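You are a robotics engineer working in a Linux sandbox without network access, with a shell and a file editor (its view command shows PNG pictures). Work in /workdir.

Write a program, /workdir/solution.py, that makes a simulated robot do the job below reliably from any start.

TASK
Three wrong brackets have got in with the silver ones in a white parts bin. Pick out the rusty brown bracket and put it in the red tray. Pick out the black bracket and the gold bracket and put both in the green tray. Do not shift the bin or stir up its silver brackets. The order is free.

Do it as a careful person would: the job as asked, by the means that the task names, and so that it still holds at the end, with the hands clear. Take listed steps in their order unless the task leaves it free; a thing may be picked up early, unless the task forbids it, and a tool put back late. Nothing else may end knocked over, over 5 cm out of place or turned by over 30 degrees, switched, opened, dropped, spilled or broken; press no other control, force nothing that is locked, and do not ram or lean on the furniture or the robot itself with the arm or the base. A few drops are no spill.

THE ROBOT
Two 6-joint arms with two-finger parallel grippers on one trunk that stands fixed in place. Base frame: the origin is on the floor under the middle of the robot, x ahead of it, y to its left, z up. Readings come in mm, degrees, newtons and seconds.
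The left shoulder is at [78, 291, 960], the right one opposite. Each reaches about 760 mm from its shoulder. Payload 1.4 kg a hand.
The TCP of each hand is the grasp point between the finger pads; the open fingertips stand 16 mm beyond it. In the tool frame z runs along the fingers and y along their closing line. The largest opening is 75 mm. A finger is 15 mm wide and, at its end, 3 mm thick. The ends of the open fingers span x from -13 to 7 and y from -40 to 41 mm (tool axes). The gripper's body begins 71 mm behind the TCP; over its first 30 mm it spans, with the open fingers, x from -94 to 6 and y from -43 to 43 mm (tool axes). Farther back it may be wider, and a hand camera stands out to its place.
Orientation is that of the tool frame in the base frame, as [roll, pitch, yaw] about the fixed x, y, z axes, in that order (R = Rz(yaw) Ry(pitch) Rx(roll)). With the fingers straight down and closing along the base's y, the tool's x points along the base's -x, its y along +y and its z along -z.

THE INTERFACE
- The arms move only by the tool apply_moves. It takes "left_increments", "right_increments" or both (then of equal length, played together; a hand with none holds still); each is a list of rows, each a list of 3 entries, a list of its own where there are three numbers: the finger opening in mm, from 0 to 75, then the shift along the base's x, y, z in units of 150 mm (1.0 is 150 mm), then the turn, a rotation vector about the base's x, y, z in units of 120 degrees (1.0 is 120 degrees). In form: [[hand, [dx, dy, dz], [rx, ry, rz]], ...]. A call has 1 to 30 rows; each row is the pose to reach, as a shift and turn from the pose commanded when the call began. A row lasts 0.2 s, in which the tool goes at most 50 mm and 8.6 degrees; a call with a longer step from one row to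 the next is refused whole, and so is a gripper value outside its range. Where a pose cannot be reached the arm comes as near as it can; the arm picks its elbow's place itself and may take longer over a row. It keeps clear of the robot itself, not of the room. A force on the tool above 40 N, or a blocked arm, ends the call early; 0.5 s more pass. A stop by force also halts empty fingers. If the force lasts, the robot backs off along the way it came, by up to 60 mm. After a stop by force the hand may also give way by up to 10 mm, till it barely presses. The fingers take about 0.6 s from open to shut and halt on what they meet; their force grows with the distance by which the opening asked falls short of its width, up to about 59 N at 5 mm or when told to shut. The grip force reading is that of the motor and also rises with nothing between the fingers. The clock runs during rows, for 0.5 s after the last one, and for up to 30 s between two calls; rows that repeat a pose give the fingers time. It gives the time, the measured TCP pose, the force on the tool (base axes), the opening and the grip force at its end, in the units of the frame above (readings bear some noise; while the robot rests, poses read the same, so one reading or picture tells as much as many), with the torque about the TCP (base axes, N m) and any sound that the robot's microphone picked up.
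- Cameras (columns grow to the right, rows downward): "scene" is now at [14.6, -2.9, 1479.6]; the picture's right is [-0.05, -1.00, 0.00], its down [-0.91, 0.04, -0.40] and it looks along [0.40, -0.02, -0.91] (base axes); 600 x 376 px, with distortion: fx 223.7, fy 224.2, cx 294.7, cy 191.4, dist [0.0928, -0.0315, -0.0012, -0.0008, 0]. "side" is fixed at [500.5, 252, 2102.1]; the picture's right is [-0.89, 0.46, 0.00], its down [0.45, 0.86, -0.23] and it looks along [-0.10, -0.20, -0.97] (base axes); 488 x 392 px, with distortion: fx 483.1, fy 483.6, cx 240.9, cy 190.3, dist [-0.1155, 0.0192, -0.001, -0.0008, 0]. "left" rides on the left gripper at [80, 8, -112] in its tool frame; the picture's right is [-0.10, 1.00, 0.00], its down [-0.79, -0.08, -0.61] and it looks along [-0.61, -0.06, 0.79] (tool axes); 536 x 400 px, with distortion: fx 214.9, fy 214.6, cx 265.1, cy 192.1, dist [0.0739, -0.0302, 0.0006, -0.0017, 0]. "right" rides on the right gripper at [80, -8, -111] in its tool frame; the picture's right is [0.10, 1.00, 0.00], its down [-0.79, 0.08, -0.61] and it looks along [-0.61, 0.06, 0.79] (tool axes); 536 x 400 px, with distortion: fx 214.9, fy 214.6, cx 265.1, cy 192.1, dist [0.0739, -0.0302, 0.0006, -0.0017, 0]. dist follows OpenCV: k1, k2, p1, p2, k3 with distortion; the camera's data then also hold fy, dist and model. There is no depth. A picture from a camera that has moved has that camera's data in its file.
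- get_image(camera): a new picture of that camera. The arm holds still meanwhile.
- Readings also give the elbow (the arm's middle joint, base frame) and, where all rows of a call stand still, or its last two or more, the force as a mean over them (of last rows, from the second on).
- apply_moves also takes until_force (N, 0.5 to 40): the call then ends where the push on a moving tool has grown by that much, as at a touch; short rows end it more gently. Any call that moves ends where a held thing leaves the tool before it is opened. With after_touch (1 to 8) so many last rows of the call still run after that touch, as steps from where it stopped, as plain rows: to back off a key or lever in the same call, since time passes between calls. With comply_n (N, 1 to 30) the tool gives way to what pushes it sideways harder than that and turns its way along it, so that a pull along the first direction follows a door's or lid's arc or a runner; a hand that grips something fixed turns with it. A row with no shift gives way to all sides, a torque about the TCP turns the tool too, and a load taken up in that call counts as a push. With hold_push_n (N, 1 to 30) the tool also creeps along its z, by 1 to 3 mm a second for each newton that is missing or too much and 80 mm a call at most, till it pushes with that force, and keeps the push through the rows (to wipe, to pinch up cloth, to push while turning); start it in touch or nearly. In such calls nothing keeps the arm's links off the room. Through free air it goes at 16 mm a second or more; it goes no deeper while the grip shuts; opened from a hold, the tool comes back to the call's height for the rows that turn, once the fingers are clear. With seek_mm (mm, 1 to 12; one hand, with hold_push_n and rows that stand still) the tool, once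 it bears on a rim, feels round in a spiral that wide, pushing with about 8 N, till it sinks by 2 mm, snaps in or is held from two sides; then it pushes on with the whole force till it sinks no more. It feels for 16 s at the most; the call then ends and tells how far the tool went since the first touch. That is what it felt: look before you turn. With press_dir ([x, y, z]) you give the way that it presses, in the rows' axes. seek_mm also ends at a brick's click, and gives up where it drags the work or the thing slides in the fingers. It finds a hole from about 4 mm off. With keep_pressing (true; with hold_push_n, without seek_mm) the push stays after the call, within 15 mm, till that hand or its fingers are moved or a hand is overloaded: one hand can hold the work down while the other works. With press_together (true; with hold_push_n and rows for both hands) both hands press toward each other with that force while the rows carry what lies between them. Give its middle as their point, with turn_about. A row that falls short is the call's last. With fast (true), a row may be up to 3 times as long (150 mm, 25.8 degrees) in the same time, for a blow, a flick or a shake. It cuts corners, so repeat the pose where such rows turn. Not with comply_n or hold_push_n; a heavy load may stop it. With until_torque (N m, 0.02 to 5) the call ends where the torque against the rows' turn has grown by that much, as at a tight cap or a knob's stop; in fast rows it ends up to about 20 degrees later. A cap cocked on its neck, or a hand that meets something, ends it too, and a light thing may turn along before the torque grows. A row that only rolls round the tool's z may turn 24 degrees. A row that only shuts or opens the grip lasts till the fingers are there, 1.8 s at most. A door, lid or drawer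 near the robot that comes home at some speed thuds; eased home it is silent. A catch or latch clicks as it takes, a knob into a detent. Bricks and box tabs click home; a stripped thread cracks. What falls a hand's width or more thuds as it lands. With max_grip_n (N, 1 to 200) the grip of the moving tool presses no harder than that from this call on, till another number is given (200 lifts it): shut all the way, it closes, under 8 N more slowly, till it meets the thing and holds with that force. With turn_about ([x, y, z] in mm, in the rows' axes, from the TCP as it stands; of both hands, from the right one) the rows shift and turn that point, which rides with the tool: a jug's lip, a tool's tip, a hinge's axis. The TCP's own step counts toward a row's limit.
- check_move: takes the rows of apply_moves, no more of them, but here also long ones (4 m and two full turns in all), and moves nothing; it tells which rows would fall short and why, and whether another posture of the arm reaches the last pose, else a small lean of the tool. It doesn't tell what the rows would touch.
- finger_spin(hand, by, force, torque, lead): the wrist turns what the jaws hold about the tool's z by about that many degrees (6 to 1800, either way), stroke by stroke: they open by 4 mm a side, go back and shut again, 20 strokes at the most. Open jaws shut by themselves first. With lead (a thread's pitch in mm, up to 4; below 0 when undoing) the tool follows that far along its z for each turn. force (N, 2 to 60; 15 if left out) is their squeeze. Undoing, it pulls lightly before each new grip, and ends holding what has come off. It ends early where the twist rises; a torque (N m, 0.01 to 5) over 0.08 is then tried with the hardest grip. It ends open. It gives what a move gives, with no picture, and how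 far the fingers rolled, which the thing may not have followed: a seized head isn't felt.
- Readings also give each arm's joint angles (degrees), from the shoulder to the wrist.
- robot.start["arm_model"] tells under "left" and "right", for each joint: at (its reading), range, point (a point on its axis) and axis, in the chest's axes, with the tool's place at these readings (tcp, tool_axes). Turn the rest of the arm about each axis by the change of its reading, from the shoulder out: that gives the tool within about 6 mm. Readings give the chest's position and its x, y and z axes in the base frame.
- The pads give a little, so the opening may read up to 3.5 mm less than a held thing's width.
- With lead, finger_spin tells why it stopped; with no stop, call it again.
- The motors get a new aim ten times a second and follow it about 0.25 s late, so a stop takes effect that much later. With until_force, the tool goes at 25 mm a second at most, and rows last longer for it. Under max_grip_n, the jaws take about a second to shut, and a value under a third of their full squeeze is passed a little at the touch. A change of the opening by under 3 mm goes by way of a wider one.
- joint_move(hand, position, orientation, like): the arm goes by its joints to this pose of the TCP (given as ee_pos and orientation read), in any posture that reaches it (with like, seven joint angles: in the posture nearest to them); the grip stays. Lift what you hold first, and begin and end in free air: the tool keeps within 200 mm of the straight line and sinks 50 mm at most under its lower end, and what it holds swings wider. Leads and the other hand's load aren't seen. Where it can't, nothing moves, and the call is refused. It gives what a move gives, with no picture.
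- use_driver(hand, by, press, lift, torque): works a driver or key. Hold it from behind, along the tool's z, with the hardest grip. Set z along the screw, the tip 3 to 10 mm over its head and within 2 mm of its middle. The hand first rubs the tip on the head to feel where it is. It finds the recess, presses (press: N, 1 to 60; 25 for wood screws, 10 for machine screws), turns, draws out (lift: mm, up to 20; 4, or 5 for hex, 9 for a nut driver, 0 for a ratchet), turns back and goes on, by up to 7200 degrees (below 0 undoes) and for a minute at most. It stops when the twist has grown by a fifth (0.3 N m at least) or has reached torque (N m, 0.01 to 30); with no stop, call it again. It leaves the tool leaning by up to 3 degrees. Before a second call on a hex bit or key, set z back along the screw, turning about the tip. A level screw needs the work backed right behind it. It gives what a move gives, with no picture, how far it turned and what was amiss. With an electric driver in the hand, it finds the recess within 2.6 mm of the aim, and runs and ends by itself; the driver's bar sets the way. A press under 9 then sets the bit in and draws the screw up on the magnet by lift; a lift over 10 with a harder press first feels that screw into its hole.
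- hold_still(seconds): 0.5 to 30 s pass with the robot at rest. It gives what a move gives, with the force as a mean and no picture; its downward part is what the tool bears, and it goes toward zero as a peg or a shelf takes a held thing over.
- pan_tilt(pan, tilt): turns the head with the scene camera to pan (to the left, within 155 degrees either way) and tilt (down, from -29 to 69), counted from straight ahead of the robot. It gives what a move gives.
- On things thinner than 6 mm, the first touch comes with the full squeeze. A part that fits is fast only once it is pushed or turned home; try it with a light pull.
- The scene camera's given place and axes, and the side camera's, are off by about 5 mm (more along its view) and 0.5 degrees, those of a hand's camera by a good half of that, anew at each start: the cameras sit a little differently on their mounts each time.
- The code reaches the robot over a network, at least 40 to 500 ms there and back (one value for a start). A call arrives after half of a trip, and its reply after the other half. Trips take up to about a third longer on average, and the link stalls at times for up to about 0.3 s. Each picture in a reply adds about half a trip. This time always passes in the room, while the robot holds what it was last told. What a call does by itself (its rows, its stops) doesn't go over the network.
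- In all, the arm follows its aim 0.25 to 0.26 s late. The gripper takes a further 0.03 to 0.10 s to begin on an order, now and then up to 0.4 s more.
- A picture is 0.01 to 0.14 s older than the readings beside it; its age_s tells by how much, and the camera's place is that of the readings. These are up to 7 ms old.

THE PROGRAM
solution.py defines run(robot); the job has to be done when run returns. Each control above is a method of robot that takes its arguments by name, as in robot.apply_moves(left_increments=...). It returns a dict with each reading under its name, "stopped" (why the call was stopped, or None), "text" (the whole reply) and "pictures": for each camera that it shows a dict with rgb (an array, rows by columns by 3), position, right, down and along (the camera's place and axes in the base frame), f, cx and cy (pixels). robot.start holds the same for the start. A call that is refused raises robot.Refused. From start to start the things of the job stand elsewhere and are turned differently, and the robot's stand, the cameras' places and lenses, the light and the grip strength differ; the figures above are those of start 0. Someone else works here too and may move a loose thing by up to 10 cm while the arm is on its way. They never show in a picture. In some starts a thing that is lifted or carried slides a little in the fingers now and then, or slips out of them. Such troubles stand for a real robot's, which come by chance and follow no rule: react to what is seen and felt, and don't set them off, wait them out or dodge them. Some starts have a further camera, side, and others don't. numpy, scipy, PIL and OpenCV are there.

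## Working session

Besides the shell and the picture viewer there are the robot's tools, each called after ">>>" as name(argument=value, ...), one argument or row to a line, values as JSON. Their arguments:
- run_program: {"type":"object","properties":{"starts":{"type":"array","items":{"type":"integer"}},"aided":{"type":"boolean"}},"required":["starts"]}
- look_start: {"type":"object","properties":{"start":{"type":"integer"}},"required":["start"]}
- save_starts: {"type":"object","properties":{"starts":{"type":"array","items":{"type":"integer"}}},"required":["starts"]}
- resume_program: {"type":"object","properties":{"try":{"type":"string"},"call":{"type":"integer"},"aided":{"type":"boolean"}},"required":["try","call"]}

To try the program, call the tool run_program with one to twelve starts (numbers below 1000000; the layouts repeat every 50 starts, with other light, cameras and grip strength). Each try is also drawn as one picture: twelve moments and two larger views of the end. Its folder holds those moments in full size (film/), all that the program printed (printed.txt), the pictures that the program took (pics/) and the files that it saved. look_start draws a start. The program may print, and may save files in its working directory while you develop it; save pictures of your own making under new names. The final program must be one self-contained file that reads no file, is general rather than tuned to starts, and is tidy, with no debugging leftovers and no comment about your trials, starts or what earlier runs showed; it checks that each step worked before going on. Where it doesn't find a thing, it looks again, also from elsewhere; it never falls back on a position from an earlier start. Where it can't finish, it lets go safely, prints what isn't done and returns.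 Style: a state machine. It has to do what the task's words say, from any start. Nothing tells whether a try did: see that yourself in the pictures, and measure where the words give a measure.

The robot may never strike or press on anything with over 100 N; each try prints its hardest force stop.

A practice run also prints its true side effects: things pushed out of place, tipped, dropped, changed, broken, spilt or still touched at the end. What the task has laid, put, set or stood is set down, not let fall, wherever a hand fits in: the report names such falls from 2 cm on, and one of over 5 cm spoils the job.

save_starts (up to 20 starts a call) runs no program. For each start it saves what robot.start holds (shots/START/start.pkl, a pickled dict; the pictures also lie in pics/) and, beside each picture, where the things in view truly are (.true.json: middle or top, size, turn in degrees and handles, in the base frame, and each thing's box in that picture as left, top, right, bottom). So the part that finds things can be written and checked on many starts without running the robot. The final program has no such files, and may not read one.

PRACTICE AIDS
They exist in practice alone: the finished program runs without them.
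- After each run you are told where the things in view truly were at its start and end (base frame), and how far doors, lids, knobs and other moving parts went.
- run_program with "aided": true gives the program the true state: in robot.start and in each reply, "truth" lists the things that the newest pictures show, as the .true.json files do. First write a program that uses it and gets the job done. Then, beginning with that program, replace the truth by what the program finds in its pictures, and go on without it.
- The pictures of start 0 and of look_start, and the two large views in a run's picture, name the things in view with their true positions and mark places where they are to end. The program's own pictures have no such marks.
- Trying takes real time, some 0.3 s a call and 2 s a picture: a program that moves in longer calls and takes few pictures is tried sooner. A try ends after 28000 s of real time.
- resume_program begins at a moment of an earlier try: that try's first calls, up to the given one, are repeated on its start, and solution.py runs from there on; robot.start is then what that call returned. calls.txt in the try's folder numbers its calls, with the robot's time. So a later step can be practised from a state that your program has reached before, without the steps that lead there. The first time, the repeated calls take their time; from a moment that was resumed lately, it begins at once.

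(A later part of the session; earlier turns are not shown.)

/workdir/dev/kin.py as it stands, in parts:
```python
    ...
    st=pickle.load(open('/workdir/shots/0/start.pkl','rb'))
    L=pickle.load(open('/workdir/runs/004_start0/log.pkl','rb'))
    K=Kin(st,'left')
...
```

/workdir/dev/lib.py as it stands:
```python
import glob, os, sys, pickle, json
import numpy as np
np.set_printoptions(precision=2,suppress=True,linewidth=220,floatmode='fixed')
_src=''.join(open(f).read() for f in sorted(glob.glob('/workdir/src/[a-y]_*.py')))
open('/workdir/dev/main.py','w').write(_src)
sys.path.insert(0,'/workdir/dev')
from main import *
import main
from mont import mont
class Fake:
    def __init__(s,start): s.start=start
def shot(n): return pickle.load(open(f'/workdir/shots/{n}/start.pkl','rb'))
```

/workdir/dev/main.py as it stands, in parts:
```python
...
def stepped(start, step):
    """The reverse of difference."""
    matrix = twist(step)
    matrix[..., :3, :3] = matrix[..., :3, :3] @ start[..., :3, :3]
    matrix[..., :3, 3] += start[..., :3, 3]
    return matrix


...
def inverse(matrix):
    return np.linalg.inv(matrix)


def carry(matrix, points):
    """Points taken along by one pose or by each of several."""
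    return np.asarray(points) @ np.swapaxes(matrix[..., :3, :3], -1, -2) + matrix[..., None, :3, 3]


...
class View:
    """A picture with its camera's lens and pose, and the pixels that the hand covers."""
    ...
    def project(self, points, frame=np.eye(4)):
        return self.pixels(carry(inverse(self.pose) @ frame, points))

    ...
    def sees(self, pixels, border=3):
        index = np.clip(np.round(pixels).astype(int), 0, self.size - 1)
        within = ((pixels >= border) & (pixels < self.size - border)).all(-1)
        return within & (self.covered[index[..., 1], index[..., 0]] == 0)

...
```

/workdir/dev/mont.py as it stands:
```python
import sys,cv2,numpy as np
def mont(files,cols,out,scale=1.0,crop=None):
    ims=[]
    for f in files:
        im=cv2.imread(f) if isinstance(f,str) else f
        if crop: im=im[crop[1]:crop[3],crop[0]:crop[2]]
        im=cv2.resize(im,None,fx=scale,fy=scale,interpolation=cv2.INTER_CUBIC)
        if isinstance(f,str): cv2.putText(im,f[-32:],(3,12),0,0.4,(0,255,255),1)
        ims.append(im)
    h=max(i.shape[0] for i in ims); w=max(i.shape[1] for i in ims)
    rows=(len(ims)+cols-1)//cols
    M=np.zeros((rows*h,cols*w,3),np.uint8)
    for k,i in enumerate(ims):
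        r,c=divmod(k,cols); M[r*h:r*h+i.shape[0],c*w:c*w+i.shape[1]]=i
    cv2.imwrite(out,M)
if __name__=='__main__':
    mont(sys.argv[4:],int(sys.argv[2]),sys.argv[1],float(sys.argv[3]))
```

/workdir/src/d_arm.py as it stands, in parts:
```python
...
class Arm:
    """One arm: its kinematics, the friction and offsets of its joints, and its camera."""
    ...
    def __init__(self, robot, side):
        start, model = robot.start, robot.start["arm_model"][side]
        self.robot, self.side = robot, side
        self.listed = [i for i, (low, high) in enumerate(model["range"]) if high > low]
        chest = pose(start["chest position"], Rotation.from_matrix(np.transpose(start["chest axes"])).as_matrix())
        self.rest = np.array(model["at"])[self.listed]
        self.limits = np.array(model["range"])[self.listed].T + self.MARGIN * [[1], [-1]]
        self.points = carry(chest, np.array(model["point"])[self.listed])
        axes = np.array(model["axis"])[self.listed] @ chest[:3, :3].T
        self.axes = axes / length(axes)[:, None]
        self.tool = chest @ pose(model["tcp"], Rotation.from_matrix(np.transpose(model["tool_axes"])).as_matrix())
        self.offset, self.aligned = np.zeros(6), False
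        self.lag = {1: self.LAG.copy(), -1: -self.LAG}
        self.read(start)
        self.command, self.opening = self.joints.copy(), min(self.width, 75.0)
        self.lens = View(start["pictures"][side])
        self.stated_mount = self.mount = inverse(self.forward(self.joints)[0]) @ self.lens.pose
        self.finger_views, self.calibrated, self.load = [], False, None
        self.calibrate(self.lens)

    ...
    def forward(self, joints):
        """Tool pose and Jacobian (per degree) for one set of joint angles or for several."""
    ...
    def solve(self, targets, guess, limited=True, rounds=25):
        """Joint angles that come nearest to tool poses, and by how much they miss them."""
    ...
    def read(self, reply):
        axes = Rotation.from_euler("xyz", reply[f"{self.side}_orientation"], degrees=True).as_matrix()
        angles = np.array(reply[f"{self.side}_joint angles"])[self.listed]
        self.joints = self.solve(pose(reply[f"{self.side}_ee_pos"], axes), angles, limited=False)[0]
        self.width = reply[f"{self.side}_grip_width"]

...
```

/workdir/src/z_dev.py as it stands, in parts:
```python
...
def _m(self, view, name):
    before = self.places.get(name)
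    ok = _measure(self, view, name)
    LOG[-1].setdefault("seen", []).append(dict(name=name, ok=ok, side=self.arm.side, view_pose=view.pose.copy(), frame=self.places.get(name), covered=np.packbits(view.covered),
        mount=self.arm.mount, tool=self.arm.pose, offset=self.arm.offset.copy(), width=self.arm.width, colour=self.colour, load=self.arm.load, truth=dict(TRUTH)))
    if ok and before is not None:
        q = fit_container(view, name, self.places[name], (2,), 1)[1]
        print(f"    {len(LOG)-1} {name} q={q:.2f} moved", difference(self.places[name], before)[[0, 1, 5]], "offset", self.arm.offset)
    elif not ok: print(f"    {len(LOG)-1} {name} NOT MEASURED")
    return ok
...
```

```bash
cd /workdir; cat runs/007_start0/printed.txt | head -90
```

```text
[1 t=0.0] survey None None
[5 t=7.5] choose None None
[5 t=7.5] inspect rusty right
    7 bin q=0.70 moved [15.97  9.30  2.73] offset [-0.00  0.62  0.32 -2.44  1.16 -0.50]
    9 bin q=0.59 moved [-5.28 -0.27 -0.15] offset [-0.00  0.46  0.24 -2.12  1.09 -0.46]
[10 t=19.0] pick rusty right
    12 bin q=0.87 moved [-20.69  -4.11   0.85] offset [-0.00  0.31  0.27  1.17 -0.84 -0.74]
    14 bin q=0.83 moved [-0.94  1.49  0.02] offset [-0.00  0.38  0.30  1.14 -0.96 -0.69]
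steer bin 11.0 [ 0.71 -0.80 -1.50 -0.09  0.34 -0.27]
    16 bin q=0.78 moved [-0.15 -0.17  0.15] offset [-0.00  0.35  0.29  1.26 -0.96 -0.72]
steer bin 11.0 [-0.64 -0.40 -1.86 -0.06  0.31 -0.05]
    18 bin q=0.86 moved [0.29 0.11 0.01] offset [-0.00  0.39  0.31  1.19 -0.95 -0.70]
steer bin 11.0 [ 0.11  0.85  0.21  0.26 -0.00  0.02]
    20 bin q=0.80 moved [-0.06  0.88 -0.18] offset [-0.00  0.29  0.25  1.11 -1.03 -0.68]
steer bin 0 [ 0.33  1.67  5.13  0.68 -0.50  0.19]
    22 bin q=0.78 moved [ 0.86 -1.34 -0.11] offset [-0.00  0.31  0.27  1.14 -1.03 -0.68]
steer bin 0 [-0.58  0.47  0.97  0.15 -0.07  0.01]
closed 13.4
lifted 13.4
[25 t=35.0] deliver rusty right
    26 red q=0.98 moved [-6.46  6.25  2.91] offset [-0.00 -0.03 -0.02  1.91 -2.11 -0.03]
    29 red q=0.70 moved [1.88 1.02 0.17] offset [-0.00 -0.08 -0.06  1.64 -1.74 -0.17]
steer red 36 [ 0.29 -1.65  1.06 -0.00 -0.57 -0.01]
    31 red q=0.65 moved [-2.76  5.77  0.01] offset [-0.00 -0.20 -0.13  2.07 -3.20  0.35]
set [-1.56 -2.54  1.64  1.26  1.02 -0.02] 13.4
    35 red q=0.99 moved [ 2.04 -6.50 -0.24] offset [-0.00 -0.13 -0.08  2.13 -1.14  0.01]
[36 t=52.7] choose rusty right
[37 t=57.4] inspect black left
    39 bin q=0.88 moved [-6.14 -5.94 -3.25] offset [-0.00  0.02  0.11  3.22  1.77 -0.23]
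    41 bin q=0.89 moved [-0.93 -0.02 -0.06] offset [-0.00  0.07  0.14  3.36  1.93 -0.26]
[42 t=66.5] pick black left
    44 bin q=0.86 moved [-0.38  0.17 -0.03] offset [-0.00  0.07  0.15  3.52  1.76 -0.25]
    46 bin q=0.87 moved [ 0.65 -0.15  0.11] offset [-0.00  0.08  0.15  3.47  1.65 -0.20]
steer bin 11.0 [-1.36 -0.26  1.67 -0.28  0.11 -0.18]
    48 bin q=0.86 moved [0.37 0.94 0.21] offset [-0.00  0.08  0.16  3.52  1.69 -0.22]
steer bin 11.0 [ 0.52 -1.54  0.85 -0.45 -0.29 -0.02]
    50 bin q=0.85 moved [ 0.25  0.52 -0.05] offset [-0.00  0.08  0.16  3.52  1.71 -0.23]
steer bin 11.0 [-0.51 -0.34 -0.00 -0.08  0.01 -0.02]
    52 bin q=0.83 moved [-0.05  0.64 -0.05] offset [-0.00  0.05  0.14  3.67  1.76 -0.28]
steer bin 0 [-1.80  0.99  0.29  0.14  0.07  0.02]
closed 13.6
lifted 13.5
[55 t=80.2] deliver black left
    57 green q=0.95 moved [-11.97   8.53   0.38] offset [-0.00 -0.18 -0.06  3.25  1.63 -0.24]
    60 green q=0.59 moved [-0.95 -2.68 -0.01] offset [-0.00 -0.10  0.00  3.32  1.15 -0.11]
steer green 36 [-2.71  2.30 -2.29 -0.40  1.10  0.05]
    62 green q=0.57 moved [-1.33 -1.95 -0.23] offset [-0.00 -0.17 -0.05  3.60  0.91 -0.10]
steer green 36 [ 0.12  2.22  1.12 -0.22  0.16  0.04]
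    64 green q=0.50 moved [-0.51 -0.18 -0.16] offset [-0.00 -0.30 -0.12  3.99  0.75 -0.15]
set [-2.31  0.16  1.54  0.01  0.61 -0.26] 13.5
    68 green q=0.89 moved [-3.15 -4.11  0.82] offset [-0.00 -0.22 -0.06  4.34  0.39 -0.09]
[69 t=99.8] choose black left
[69 t=99.8] inspect gold left
    71 bin q=0.87 moved [-1.13 -1.98 -0.28] offset [-0.00  0.03  0.06  3.44  1.89 -0.35]
[72 t=104.8] pick gold left
    74 bin q=0.81 moved [0.98 0.06 0.22] offset [-0.00  0.17  0.15  3.41  1.71 -0.28]
    76 bin q=0.83 moved [-0.99  2.74 -0.20] offset [-0.00  0.23  0.19  3.91  1.78 -0.41]
steer bin 11.0 [-0.86 -1.18 -1.48  0.59  0.66 -0.13]
    78 bin q=0.80 moved [ 0.99 -0.60  0.22] offset [ 0.00  0.30  0.22  3.54  1.70 -0.29]
steer bin 11.0 [-0.96  1.67 -4.94  0.47  0.52 -0.19]
    80 bin q=0.84 moved [-1.31 -1.01 -0.21] offset [ 0.00  0.30  0.23  3.61  1.73 -0.31]
steer bin 11.0 [ 1.17 -0.05  3.87 -0.15 -0.26  0.10]
    82 bin q=0.85 moved [-0.06 -0.67 -0.06] offset [ 0.00  0.18  0.16  3.66  1.83 -0.37]
steer bin 11.0 [ 1.59 -0.61  1.63 -0.35 -0.45  0.07]
[84 t=116.8] choose gold left
[84 t=116.8] inspect gold left
    86 bin q=0.87 moved [1.48 0.46 0.20] offset [ 0.00  0.05  0.07  3.36  1.88 -0.38]
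[87 t=120.2] pick gold left
    89 bin q=0.81 moved [-0.56 -0.84 -0.09] offset [ 0.00  0.16  0.14  3.43  1.73 -0.34]
    91 bin q=0.84 moved [-1.27  0.73 -0.24] offset [ 0.00  0.20  0.17  3.72  1.81 -0.43]
steer bin 11.0 [-0.48  0.95 -1.38  0.26  0.80  0.50]
    93 bin q=0.81 moved [-0.33 -0.36  0.02] offset [ 0.00  0.30  0.23  3.70  1.76 -0.39]
steer bin 11.0 [-1.07  2.27 -5.41  0.21  0.45  0.24]
    95 bin q=0.85 moved [0.32 0.25 0.08] offset [ 0.00  0.29  0.22  3.61  1.82 -0.39]
steer bin 11.0 [ 0.60  0.19  2.45  0.11 -0.17  0.12]
    97 bin q=0.82 moved [-0.25  0.13 -0.20] offset [ 0.00  0.19  0.17  3.81  1.84 -0.46]
steer bin 11.0 [-0.10 -1.04 -0.54 -0.11  0.07 -0.02]
[99 t=131.6] choose gold left
[99 t=131.6] inspect gold left
    101 bin q=0.87 moved [2.17 0.41 0.33] offset [ 0.00  0.06  0.08  3.39  1.84 -0.46]
[102 t=134.9] pick gold left
    104 bin q=0.83 moved [-1.07 -0.09 -0.29] offset [ 0.00  0.13  0.13  3.69  1.79 -0.51]
    106 bin q=0.81 moved [-0.31 -0.72  0.01] offset [ 0.00  0.15  0.14  3.64  1.77 -0.49]
steer bin 11.0 [0.29 0.77 0.69 0.15 0.23 0.15]
    108 bin q=0.79 moved [-0.91 -0.42 -0.07] offset [ 0.00  0.17  0.16  3.79  1.70 -0.50]
steer bin 0 [-0.26  1.13 -0.24  0.44  0.21  0.15]
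closed 13.4
lifted 13.3
[111 t=146.1] deliver gold left
    112 green q=0.79 moved [ 7.43  2.42 -0.20] offset [ 0.00 -0.11 -0.10  3.27  1.03 -0.25]
```

View /workdir/runs/007_start0/film.png

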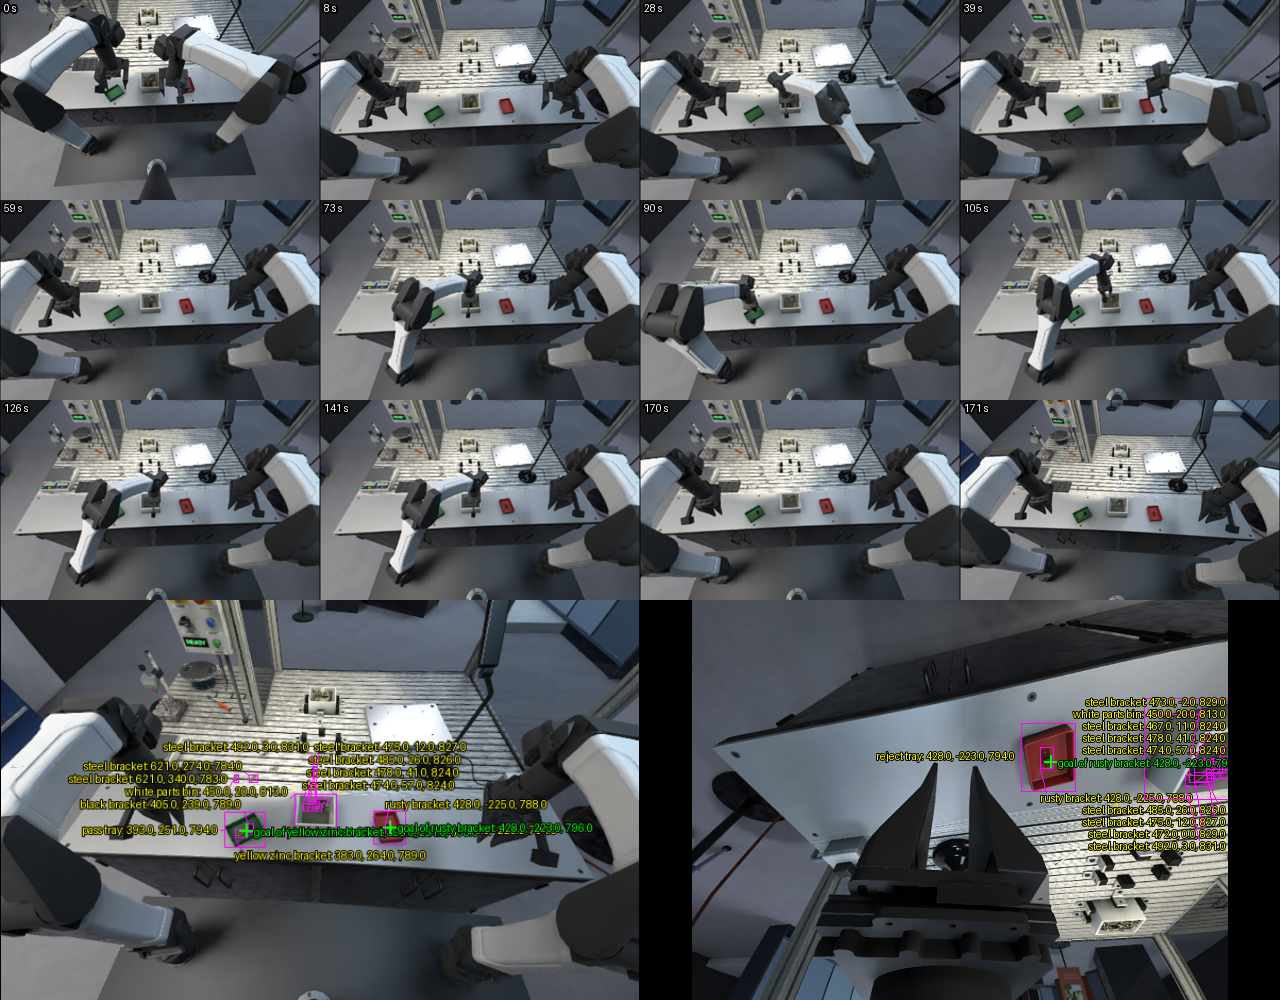

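```bash
cd /workdir; cat >> dev/lib.py <<'EOF'
def load(run): return pickle.load(open(glob.glob(f'/workdir/runs/{run:03d}_*')[0]+'/log.pkl','rb'))
def view_of(e,k=-1):
    v=View(list(e['r']['pictures'].values())[0])
    if e.get('seen'):
        s=e['seen'][k]; v.pose=s['view_pose']; v.covered=np.unpackbits(s['covered'])[:v.grey.size].reshape(v.grey.shape)
    return v
def draw(v,name=None,frame=None,scale=2,label='',gamma=1.0):
    im=cv2.resize((255*(v.rgb[...,::-1]/255)**gamma).astype(np.uint8),None,fx=scale,fy=scale,interpolation=cv2.INTER_CUBIC)
    if name:
        P=(bin_outline if name=='bin' else tray_outline)(carry(inverse(frame),[v.eye])[0])[0]
        uv=v.project(P,frame)
        for u,s in zip(uv,v.sees(uv)): cv2.circle(im,tuple(((u+.5)*scale-.5).round().astype(int)),1,(255,0,255) if s else (255,255,0),-1)
    cv2.putText(im,label,(3,16),0,.6,(0,0,255),2)
    return im
EOF
cat > dev/t7.py <<'EOF'
from lib import *
L=load(7)
st=set()
for i,e in enumerate(L):
    for t in e['r'].get('truth') or []:
        if t['name'] in('steel bracket','pass tray') and t['centre'][0]<600:
            k=(t['name'],tuple(t['centre']),t['yaw'])
            if k not in st: st.add(k); print(i,k)
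ims=[]
for i in (7,9,12,20,29,31,60,64,112,115,119,123):
    e=L[i]; s=e['seen'][-1]; ims.append(draw(view_of(e),s['name'],s['frame'],2,str(i))[0:560,200:860])
mont(ims,3,'/workdir/view/a.png',.85)
EOF
cd dev; python t7.py
```

```text
0 ('pass tray', (391.0, 257.0, 794.0), 125.0)
0 ('steel bracket', (474.0, -19.0, 826.0), -13.0)
0 ('steel bracket', (473.0, -2.0, 829.0), 153.0)
0 ('steel bracket', (472.0, 1.0, 829.0), 153.0)
0 ('steel bracket', (474.0, 57.0, 824.0), -179.0)
0 ('steel bracket', (475.0, 12.0, 827.0), 165.0)
0 ('steel bracket', (478.0, 41.0, 824.0), 177.0)
0 ('steel bracket', (492.0, 3.0, 831.0), 85.0)
0 ('steel bracket', (485.0, 26.0, 826.0), -93.0)
7 ('steel bracket', (477.0, -18.0, 824.0), -11.0)
7 ('steel bracket', (467.0, 12.0, 824.0), 117.0)
24 ('steel bracket', (467.0, 12.0, 824.0), 118.0)
53 ('steel bracket', (467.0, 11.0, 824.0), 118.0)
53 ('steel bracket', (472.0, 0.0, 829.0), 153.0)
53 ('steel bracket', (492.0, 3.0, 831.0), 86.0)
65 ('pass tray', (393.0, 253.0, 794.0), 125.0)
120 ('pass tray', (393.0, 251.0, 794.0), 125.0)
```

View /workdir/view/a.png

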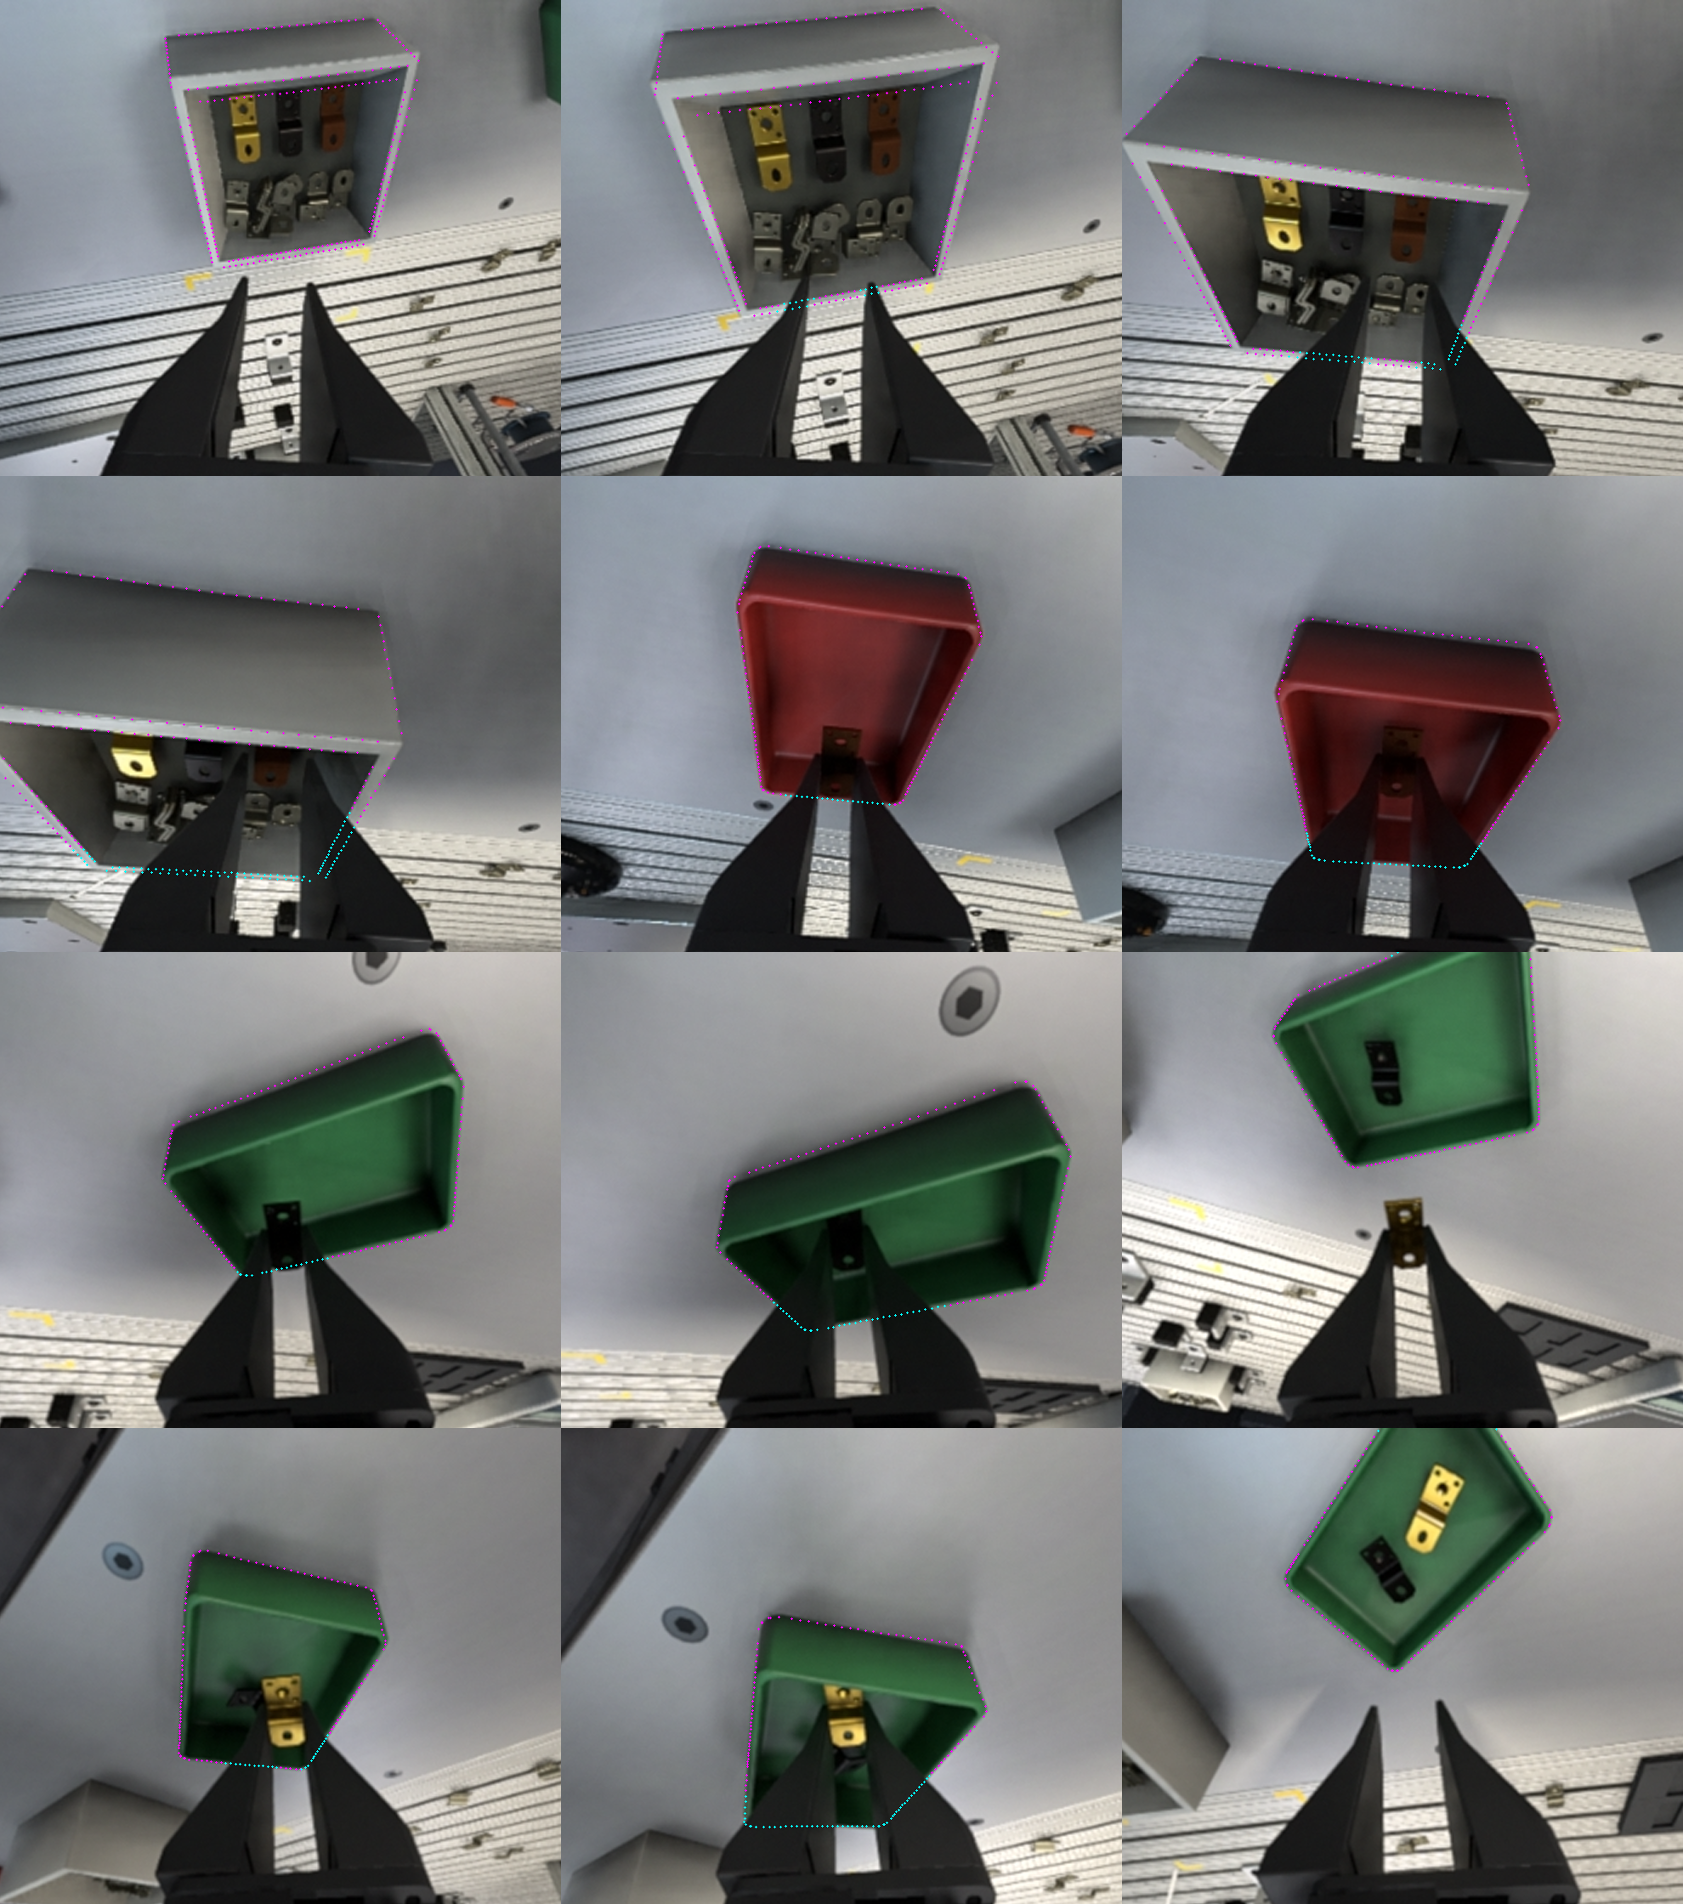

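```bash
cd /workdir/dev; cat > t8.py <<'EOF'
from lib import *
def series(run):
    L=load(run); A={h:Arm(Fake(L[0]['r']),h) for h in ('left','right')}
    out=[]
    for i,e in enumerate(L):
        if e['call']!='apply_moves': continue
        h='left' if 'left_increments' in e['kw'] else 'right'; a=A[h]
        rows=e['kw'][h+'_increments']; c0=a.forward(a.command)[0]
        T=stepped(c0,np.array([np.r_[np.array(r[1])*150,np.array(r[2])*120] for r in rows]))
        qc=a.solve(T,a.command,limited=False)[0]; q0=a.joints.copy(); cprev=a.command.copy()
        a.read(e['r']); a.command=qc[-1] if not e['r']['stopped'] else a.joints.copy()
        out.append(dict(i=i,h=h,q0=q0,c0=cprev,qc=qc,q1=a.joints.copy(),r=e['r'],arm=a,opening=rows[-1][0]))
    return out
if __name__=='__main__':
  for s in series(int(sys.argv[1])):
    print(f"{s['i']:3d} {s['h'][0]} n={len(s['qc']):2d} dcmd",s['qc'][-1]-s['c0'],'dq',s['q1']-s['q0'],'lag',s['qc'][-1]-s['q1'],s['r'][s['h']+'_contact_force'])
EOF
python t8.py 7
```

```text
  1 l n=10 dcmd [-37.35 -12.12  14.30  -5.09   0.17 -27.01] dq [-37.23 -12.49  14.65  -5.11   0.26 -26.93] lag [-0.12  0.37 -0.35  0.02 -0.08 -0.08] [0.1, -0.3, -0.7]
  2 r n=14 dcmd [-56.56 -15.78  12.98   0.38   0.91 -42.03] dq [-56.34 -15.99  13.30   0.47   1.20 -41.84] lag [-0.22  0.20 -0.32 -0.09 -0.29 -0.19] [-2.0, 1.9, -2.2]
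  5 r n= 4 dcmd [0.00 0.00 0.00 0.00 0.00 0.00] dq [-0.38  0.03 -0.12  0.09 -0.31 -0.18] lag [ 0.16  0.17 -0.20 -0.18  0.01 -0.01] [-1.2, 2.0, -2.9]
  6 r n=20 dcmd [ 48.83  37.95 -36.72 -18.40  -2.23  40.65] dq [ 48.74  37.57 -36.58 -18.53  -2.44  40.21] lag [ 0.24  0.56 -0.34 -0.04  0.22  0.43] [-5.0, -4.1, -1.3]
  8 r n= 6 dcmd [ 0.69  8.61 -0.96 -6.57 -1.21  1.48] dq [ 0.69  8.62 -1.31 -6.44 -0.81  1.37] lag [ 0.25  0.55  0.02 -0.18 -0.18  0.53] [-4.5, -3.5, -1.0]
 10 r n= 4 dcmd [0.00 0.00 0.00 0.00 0.00 0.00] dq [ 0.02  0.05 -0.08  0.03 -0.03 -0.08] lag [ 0.23  0.51  0.10 -0.21 -0.15  0.61] [-4.9, -4.0, -1.3]
 11 r n= 6 dcmd [  9.95  10.94 -14.19   7.66  15.31  -1.35] dq [  9.99  11.68 -13.56   7.22  14.93  -0.73] lag [ 0.20 -0.23 -0.53  0.23  0.23 -0.01] [-2.2, -2.2, -0.2]
 13 r n= 5 dcmd [  1.32  -5.04  14.53 -12.58   2.15   1.47] dq [  1.31  -4.26  13.23 -11.69   2.16   1.25] lag [ 0.21 -1.00  0.77 -0.66  0.22  0.21] [5.4, 4.6, 0.0]
 15 r n= 2 dcmd [ 0.18 -0.20  0.10 -0.09  0.14 -0.45] dq [ 0.14 -0.33  0.77 -0.62 -0.05 -0.20] lag [ 0.26 -0.87  0.11 -0.13  0.42 -0.05] [4.8, 4.7, -0.4]
 17 r n= 2 dcmd [ 0.02 -0.14 -0.31 -0.02 -0.04 -0.08] dq [ 0.02 -0.17 -0.20 -0.06 -0.02 -0.09] lag [ 0.26 -0.84  0.00 -0.10  0.40 -0.04] [3.5, 3.6, 0.2]
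 19 r n= 3 dcmd [ 0.00  1.93  1.80 -2.08 -0.01 -0.02] dq [ 0.15  0.04  1.66 -2.09  0.19  0.12] lag [ 0.11  1.05  0.14 -0.09  0.20 -0.18] [-0.7, -0.6, 1.1]
 21 r n= 2 dcmd [-0.38  0.31 -0.61  0.53  0.15  0.59] dq [-0.17  0.49 -0.08  0.23  0.09  0.10] lag [-0.09  0.88 -0.39  0.22  0.26  0.31] [-1.5, -2.4, 0.1]
 23 r n= 4 dcmd [0.00 0.00 0.00 0.00 0.00 0.00] dq [-0.10  0.08 -0.07  0.21 -0.06  0.06] lag [ 0.01  0.80 -0.32  0.00  0.32  0.25] [-4.0, -4.2, 0.0]
 24 r n= 6 dcmd [-0.00 -3.05 -8.48 10.29 -0.00 -0.00] dq [-0.07 -1.20 -8.83 10.40 -0.05 -0.15] lag [ 0.08 -1.06  0.03 -0.11  0.37  0.40] [0.9, 0.3, -1.6]
 25 r n=15 dcmd [-33.82 -40.13  61.52 -36.68 -13.64 -40.87] dq [-33.56 -40.50  61.05 -36.09 -12.99 -40.24] lag [-0.19 -0.69  0.50 -0.69 -0.29 -0.22] [4.1, 1.4, 0.4]
 27 r n= 7 dcmd [ 0.97 13.44 -1.92 -0.09  1.29 -1.21] dq [ 0.68 12.11 -1.71 -0.52  0.97 -1.10] lag [ 0.10  0.65  0.29 -0.27  0.03 -0.32] [0.1, -0.4, 1.3]
 28 r n= 2 dcmd [-0.40 -1.54 -0.39  0.47 -0.47 -0.10] dq [-0.27 -0.16 -0.08  0.12 -0.54 -0.34] lag [-0.03 -0.73 -0.03  0.08  0.10 -0.08] [5.6, 1.4, -3.5]
 30 r n= 8 dcmd [ 0.39  6.42  2.96 -7.50 -0.05  0.62] dq [ 0.19  4.74  2.68 -6.42  0.07  0.17] lag [ 0.17  0.94  0.26 -1.00 -0.02  0.37] [-3.3, -1.6, 3.8]
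 32 r n= 4 dcmd [0.00 0.00 0.00 0.00 0.00 0.00] dq [ 0.06  0.03  0.30 -0.83 -0.01 -0.04] lag [ 0.11  0.91 -0.04 -0.17 -0.01  0.41] [-0.3, -1.1, 2.8]
 33 r n= 9 dcmd [ -0.00 -10.60  -9.26  18.43  -0.00   0.00] dq [-0.07 -8.90 -9.02 18.32 -0.13 -0.07] lag [ 0.18 -0.79 -0.29 -0.05  0.12  0.47] [-0.2, -0.3, -2.4]
 34 r n=13 dcmd [ 11.14  13.19 -17.17  15.12   3.25 -35.89] dq [ 11.10  11.89 -17.09  14.98   2.94 -35.16] lag [ 0.22  0.51 -0.37  0.09  0.43 -0.26] [-3.6, -2.3, -0.7]
 36 r n=19 dcmd [-38.81 -31.74   8.04  31.17  -3.96  35.79] dq [-38.21 -30.61   7.00  31.32  -3.32  34.95] lag [-0.38 -0.62  0.67 -0.06 -0.20  0.59] [3.4, -0.2, 1.7]
 37 l n= 4 dcmd [0.00 0.00 0.00 0.00 0.00 0.00] dq [-0.02  0.17 -0.29  0.01 -0.00 -0.02] lag [-0.10  0.20 -0.06  0.01 -0.08 -0.06] [-0.9, -1.7, -0.3]
 38 l n=18 dcmd [ 40.86  47.65 -54.50   0.75  -1.69  40.63] dq [ 40.62  47.31 -54.50   0.73  -1.77  40.19] lag [ 0.14  0.55 -0.07  0.02  0.00  0.38] [-5.9, 3.8, -2.9]
 40 l n= 6 dcmd [  1.64  -1.42  18.36 -19.89  -1.42   0.89] dq [  1.69  -0.88  18.22 -19.83  -0.94   1.18] lag [ 0.09  0.01  0.07 -0.04 -0.47  0.10] [3.7, -2.2, 1.0]
 42 l n= 4 dcmd [0.00 0.00 0.00 0.00 0.00 0.00] dq [-0.02  0.06 -0.11  0.12 -0.07 -0.00] lag [ 0.11 -0.06  0.18 -0.15 -0.40  0.10] [3.4, -1.9, 1.3]
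 43 l n= 6 dcmd [  7.74  -7.84  19.97 -18.57  13.46  -3.29] dq [  7.78  -8.42  19.17 -18.00  12.93  -2.88] lag [ 0.07  0.52  0.98 -0.73  0.13 -0.31] [-0.2, 0.3, 2.3]
 45 l n= 6 dcmd [-0.04  1.51  3.47 -4.92  0.18 -0.10] dq [-0.05  1.36  3.79 -4.99  0.01 -0.19] lag [ 0.08  0.67  0.66 -0.66  0.30 -0.22] [0.3, 0.9, 1.5]
 47 l n= 2 dcmd [-0.24  0.29 -1.14  0.05  0.14  0.49] dq [-0.09  0.15 -0.01 -0.58  0.15  0.27] lag [-0.08  0.82 -0.47 -0.04  0.29  0.00] [-2.5, 1.5, 1.2]
 49 l n= 2 dcmd [-0.11  0.10  0.07  0.69  0.08 -0.31] dq [-0.08  0.09 -0.01  0.35  0.04 -0.15] lag [-0.12  0.83 -0.40  0.29  0.33 -0.16] [0.4, 0.1, 0.9]
 51 l n= 3 dcmd [-0.08  0.81  2.19 -2.55 -0.05 -0.07] dq [-0.04  0.52  1.78 -2.24  0.07 -0.02] lag [-0.15  1.12  0.01 -0.02  0.22 -0.21] [2.3, -2.8, 2.6]
 53 l n= 4 dcmd [0.00 0.00 0.00 0.00 0.00 0.00] dq [-0.06  0.07 -0.10  0.28 -0.02 -0.09] lag [-0.09  1.04  0.11 -0.30  0.23 -0.12] [-3.9, 2.7, 1.7]
 54 l n= 6 dcmd [-0.00 -5.00 -7.01 10.39 -0.00 -0.00] dq [-0.03 -3.01 -6.40  9.87  0.09 -0.01] lag [-0.06 -0.95 -0.50  0.21  0.15 -0.11] [0.8, 0.1, -2.3]
 55 l n= 2 dcmd [-0.00 -0.06 -0.28  0.53 -0.00 -0.00] dq [ 0.05 -0.27 -0.07  0.21 -0.00  0.01] lag [-0.11 -0.73 -0.71  0.53  0.15 -0.12] [1.0, -1.4, -1.3]
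 56 l n=14 dcmd [-39.44 -22.18  32.61 -15.04 -15.89 -15.17] dq [-39.28 -22.08  31.32 -14.13 -15.19 -15.01] lag [-0.28 -0.84  0.58 -0.38 -0.55 -0.28] [2.8, -0.7, -0.4]
 58 l n= 7 dcmd [10.83  5.08  9.12 -8.98 13.69  7.59] dq [10.57  3.84  9.19 -9.12 13.22  7.30] lag [-0.01  0.41  0.51 -0.24 -0.09  0.01] [-0.9, 1.0, 2.4]
 59 l n= 2 dcmd [-0.31 -1.77  0.03  0.68 -0.69 -0.33] dq [-0.22 -0.29 -0.03  0.67 -0.41 -0.13] lag [-0.10 -1.08  0.57 -0.23 -0.37 -0.20] [2.8, -0.5, -1.5]
 61 l n= 2 dcmd [ 0.76 -0.31  0.02 -0.64  1.14  0.63] dq [ 0.49 -0.66  0.25 -0.63  0.65  0.14] lag [ 0.17 -0.72  0.34 -0.25  0.12  0.29] [1.7, -0.3, -0.3]
 63 l n= 8 dcmd [ 0.47  6.44  3.60 -8.67  0.34  0.30] dq [ 0.56  4.86  3.57 -8.13  0.31  0.11] lag [ 0.08  0.86  0.36 -0.79  0.15  0.48] [-0.3, 0.5, 3.4]
 65 l n= 4 dcmd [0.00 0.00 0.00 0.00 0.00 0.00] dq [-0.03  0.01 -0.01 -0.01  0.01  0.25] lag [ 0.11  0.84  0.38 -0.79  0.14  0.23] [-0.8, -0.1, 3.3]
 66 l n= 9 dcmd [ -0.00 -11.35 -10.36  20.09  -0.00  -0.00] dq [  0.02 -10.00  -9.33  18.96  -0.05  -0.15] lag [ 0.09 -0.50 -0.65  0.35  0.19  0.38] [0.5, -0.4, -3.3]
 67 l n= 9 dcmd [ -3.68  14.12 -17.20  11.16 -10.76 -30.44] dq [ -3.38  12.85 -17.05  10.75 -10.26 -29.53] lag [-0.21  0.77 -0.80  0.76 -0.31 -0.53] [-3.7, -0.3, 0.2]
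 69 l n= 4 dcmd [0.00 0.00 0.00 0.00 0.00 0.00] dq [-0.00  0.02 -0.03  0.01 -0.00 -0.00] lag [-0.21  0.75 -0.77  0.75 -0.31 -0.53] [-4.2, -0.1, -0.6]
 70 l n=13 dcmd [ 23.85  20.18 -35.48  15.10  -0.45  40.39] dq [ 23.43  20.14 -35.62  15.52  -0.68  39.27] lag [ 0.21  0.79 -0.63  0.33 -0.08  0.59] [-4.9, 3.5, -1.8]
 72 l n= 4 dcmd [0.00 0.00 0.00 0.00 0.00 0.00] dq [ 0.03 -0.08  0.13 -0.13  0.07  0.02] lag [ 0.17  0.87 -0.76  0.46 -0.15  0.57] [-5.1, 3.4, -2.2]
 73 l n= 6 dcmd [ 10.69  -3.13  13.71 -14.83  12.98   0.28] dq [ 10.90  -3.21  12.92 -14.29  12.73   0.93] lag [-0.03  0.95  0.03 -0.08  0.10 -0.08] [1.7, -1.9, 1.3]
 75 l n= 5 dcmd [-0.43  1.42  2.38 -3.99  0.24 -0.77] dq [-0.28  1.73  1.94 -3.67  0.07 -0.64] lag [-0.18  0.64  0.48 -0.40  0.26 -0.21] [2.6, -4.2, 0.8]
 77 l n= 2 dcmd [-0.18 -2.22  1.25 -1.21 -0.01 -0.13] dq [-0.28 -0.15  0.95 -0.72  0.06 -0.24] lag [-0.08 -1.43  0.77 -0.89  0.19 -0.09] [2.4, -3.5, -2.3]
 79 l n= 2 dcmd [ 0.21 -0.23 -1.59  1.36 -0.03  0.49] dq [ 0.21 -0.98 -0.30  0.24  0.11  0.30] lag [-0.08 -0.68 -0.52  0.23  0.05  0.10] [3.5, -1.9, -0.7]
 81 l n= 2 dcmd [ 0.12  1.73  1.48 -1.25 -0.31 -0.01] dq [ 0.07  0.25  0.42 -0.79 -0.13  0.04] lag [-0.04  0.80  0.53 -0.22 -0.13  0.04] [0.8, -0.3, 2.3]
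 83 l n= 5 dcmd [-0.00 -3.50 -6.32  7.58 -0.00 -0.00] dq [-0.09 -1.83 -5.22  7.10  0.05 -0.07] lag [ 0.05 -0.87 -0.57  0.25 -0.17  0.11] [0.3, -0.7, -3.0]
 84 l n= 4 dcmd [0.00 0.00 0.00 0.00 0.00 0.00] dq [ 0.00  0.03 -0.09  0.06  0.00  0.00] lag [ 0.05 -0.89 -0.48  0.19 -0.17  0.11] [0.3, -0.6, -2.7]
 85 l n= 6 dcmd [-10.40   5.48 -10.82  12.67 -14.12   0.07] dq [-10.28   3.77 -10.58  12.35 -13.82   0.04] lag [-0.07  0.82 -0.71  0.51 -0.46  0.14] [-4.7, 3.0, -1.5]
 87 l n= 4 dcmd [0.00 0.00 0.00 0.00 0.00 0.00] dq [ 0.00  0.04 -0.08  0.05  0.00  0.00] lag [-0.07  0.78 -0.63  0.47 -0.46  0.13] [-5.9, 3.7, -2.0]
 88 l n= 6 dcmd [ 10.29  -2.58  13.67 -15.20  14.20  -0.05] dq [ 10.17  -2.50  12.30 -14.34  13.43   0.31] lag [ 0.05  0.70  0.74 -0.40  0.31 -0.23] [-0.1, -0.2, 2.1]
 90 l n= 5 dcmd [ 0.17  1.10  3.02 -4.31  0.30 -0.01] dq [ 0.07  1.24  2.89 -3.86  0.01  0.04] lag [ 0.16  0.55  0.87 -0.85  0.60 -0.28] [-0.2, 0.5, 0.7]
 92 l n= 2 dcmd [ 0.03 -2.03  0.76 -0.90 -0.13 -0.12] dq [ 0.06 -0.42  1.49 -1.55  0.20 -0.26] lag [ 0.13 -1.06  0.13 -0.19  0.26 -0.14] [4.1, -3.5, -1.1]
 94 l n= 3 dcmd [ 0.06 -0.22 -1.51  1.13  0.11 -0.04] dq [ 0.13 -0.37 -1.12  1.07  0.29  0.00] lag [ 0.06 -0.90 -0.26 -0.13  0.07 -0.18] [1.1, -0.4, -1.2]
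 96 l n= 2 dcmd [-0.01  1.65  1.02 -0.70 -0.63  0.03] dq [ 0.05  0.26  0.46 -0.80 -0.41 -0.13] lag [-0.01  0.49  0.30 -0.04 -0.16 -0.02] [-3.0, 3.1, 1.1]
 98 l n= 5 dcmd [-0.00 -3.40 -6.20  7.57 -0.00 -0.00] dq [-0.07 -2.19 -5.33  7.11 -0.16 -0.07] lag [ 0.07 -0.72 -0.58  0.43  0.01  0.05] [-2.6, 2.6, -2.2]
 99 l n= 4 dcmd [0.00 0.00 0.00 0.00 0.00 0.00] dq [-0.02 -0.01 -0.05  0.05 -0.01 -0.02] lag [ 0.09 -0.71 -0.53  0.37  0.02  0.07] [-0.5, 0.5, -2.0]
100 l n= 6 dcmd [-10.52   5.04 -10.36  12.12 -13.94   0.55] dq [-10.40   3.63 -10.06  11.75 -13.69   0.34] lag [-0.04  0.70 -0.83  0.75 -0.23  0.28] [-4.3, 2.2, -1.4]
102 l n= 4 dcmd [0.00 0.00 0.00 0.00 0.00 0.00] dq [ 0.01  0.01 -0.02  0.01  0.00  0.01] lag [-0.05  0.69 -0.80  0.74 -0.24  0.27] [-4.0, 3.1, -1.4]
103 l n= 6 dcmd [ 10.29  -2.38  13.16 -14.81  14.38  -0.52] dq [ 10.19  -2.35  11.91 -13.91  14.02  -0.21] lag [ 0.06  0.66  0.45 -0.16  0.12 -0.04] [0.2, -0.5, 2.3]
105 l n= 5 dcmd [ 0.10  0.95  3.45 -4.79 -0.02 -0.14] dq [ 0.09  1.16  2.91 -4.07 -0.00 -0.01] lag [ 0.07  0.46  0.99 -0.88  0.11 -0.18] [-0.2, 1.5, 2.4]
107 l n= 4 dcmd [ 0.09  0.70  1.52 -2.36  0.03  0.08] dq [ 0.21  0.71  1.54 -2.25  0.32  0.09] lag [-0.05  0.44  0.97 -0.99 -0.18 -0.18] [1.9, -1.3, 3.7]
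109 l n= 4 dcmd [0.00 0.00 0.00 0.00 0.00 0.00] dq [-0.02 -0.01  0.01  0.01  0.02  0.07] lag [-0.03  0.45  0.96 -1.00 -0.20 -0.26] [0.5, 0.1, 2.8]
110 l n= 6 dcmd [-0.00 -4.00 -8.79 11.43 -0.00 -0.00] dq [-0.17 -2.56 -7.23 10.13 -0.12 -0.34] lag [ 0.14 -0.99 -0.60  0.30 -0.09  0.09] [0.0, 0.6, -1.7]
111 l n=15 dcmd [-42.31 -30.62  45.30 -19.73 -16.30 -17.88] dq [-42.09 -30.93  44.38 -19.35 -16.10 -17.48] lag [-0.08 -0.68  0.32 -0.08 -0.29 -0.31] [3.0, -1.1, 0.6]
113 l n=18 dcmd [  3.47   3.87  10.10  -8.79  -6.91 -52.75] dq [  3.36   2.63  10.01  -8.48  -6.99 -52.78] lag [ 0.03  0.55  0.41 -0.39 -0.21 -0.27] [-0.2, 0.9, 1.4]
114 l n= 2 dcmd [ 0.03  0.04 -1.20 -0.02  0.39 -0.04] dq [-0.07  0.30 -0.45 -0.34  0.02 -0.24] lag [ 0.14  0.28 -0.34 -0.07  0.16 -0.07] [0.6, 0.5, -0.2]
116 l n= 2 dcmd [ 1.06  0.93 -1.27  2.09  0.90  0.97] dq [ 1.06  0.63 -0.96  1.72  0.86  0.59] lag [ 0.14  0.58 -0.65  0.30  0.21  0.31] [-2.5, 1.6, -1.0]
118 l n= 8 dcmd [ 0.40  5.24  4.75 -9.70  0.39  0.23] dq [ 0.47  5.10  3.46 -8.31  0.38  0.20] lag [ 0.06  0.73  0.64 -1.09  0.22  0.33] [-1.0, 0.6, 3.7]
120 l n= 4 dcmd [0.00 0.00 0.00 0.00 0.00 0.00] dq [-0.10 -0.01  0.13 -0.50 -0.16  0.16] lag [ 0.17  0.73  0.50 -0.60  0.38  0.17] [0.1, 0.6, 2.7]
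121 l n= 9 dcmd [  0.00 -12.13 -11.01  21.51  -0.00   0.00] dq [  0.30 -10.69 -10.18  20.71   0.48   0.02] lag [-0.13 -0.71 -0.33  0.20 -0.10  0.14] [3.0, 0.8, -0.7]
122 l n=10 dcmd [  2.85  21.62 -27.24  16.80   7.67  31.26] dq [  2.60  20.27 -27.12  16.72   7.21  30.92] lag [ 0.12  0.63 -0.46  0.28  0.35  0.48] [-2.5, 1.5, -1.0]
124 l n=11 dcmd [-18.18 -28.52   5.94  28.81   1.30  -1.19] dq [-18.00 -27.68   5.26  28.80   1.55  -0.68] lag [-0.06 -0.20  0.22  0.29  0.10 -0.03] [4.0, -0.4, 1.9]
```

```bash
cd /workdir/dev; cat > t9.py <<'EOF'
from t8 import *
S=series(int(sys.argv[1]))
im=np.full((800,1500,3),255,np.uint8)
for hi,h in enumerate(('left','right')):
    X=[];Y=[]
    for s in S:
        if s['h']!=h: continue
        J=s['arm'].forward(s['q1'])[1].copy(); J[:3]=np.degrees(J[:3])/1000
        tau=J.T@np.r_[s['r'][h+'_contact_force'],s['r'][h+'_torque']]
        X.append(s['qc'][-1]-s['q1']); Y.append(-tau)
    X=np.array(X);Y=np.array(Y)
    for j in range(6):
        k=np.polyfit(X[:,j],Y[:,j],1); print(h,j,k,'res',np.std(Y[:,j]-np.polyval(k,X[:,j])).round(3),'corr',np.corrcoef(X[:,j],Y[:,j])[0,1].round(2))
        o=np.array([j*250+125,hi*400+200])
        cv2.line(im,tuple(o-[110,0]),tuple(o+[110,0]),(200,200,200)); cv2.line(im,tuple(o-[0,180]),tuple(o+[0,180]),(200,200,200))
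        for x,y in zip(X[:,j],Y[:,j]): cv2.circle(im,tuple((o+[x*80,-y*170/np.abs(Y[:,j]).max()]).astype(int)),2,(0,0,200),-1)
cv2.imwrite('/workdir/view/a.png',im)
EOF
python t9.py 7
```

```text
left 0 [0.87 0.01] res 0.217 corr 0.42
left 1 [ 0.41 -0.04] res 0.741 corr 0.37
left 2 [ 1.24 -0.03] res 0.791 corr 0.67
left 3 [-0.62 -0.12] res 0.68 corr -0.4
left 4 [ 0.03 -0.01] res 0.103 corr 0.07
left 5 [0.25 0.01] res 0.093 corr 0.57
right 0 [0.37 0.01] res 0.191 corr 0.32
right 1 [-0.01 -0.10] res 0.566 corr -0.02
right 2 [ 2.32 -0.19] res 0.901 corr 0.67
right 3 [-0.77 -0.25] res 0.976 corr -0.22
right 4 [-0.08  0.00] res 0.099 corr -0.19
right 5 [ 0.26 -0.02] res 0.108 corr 0.59
```

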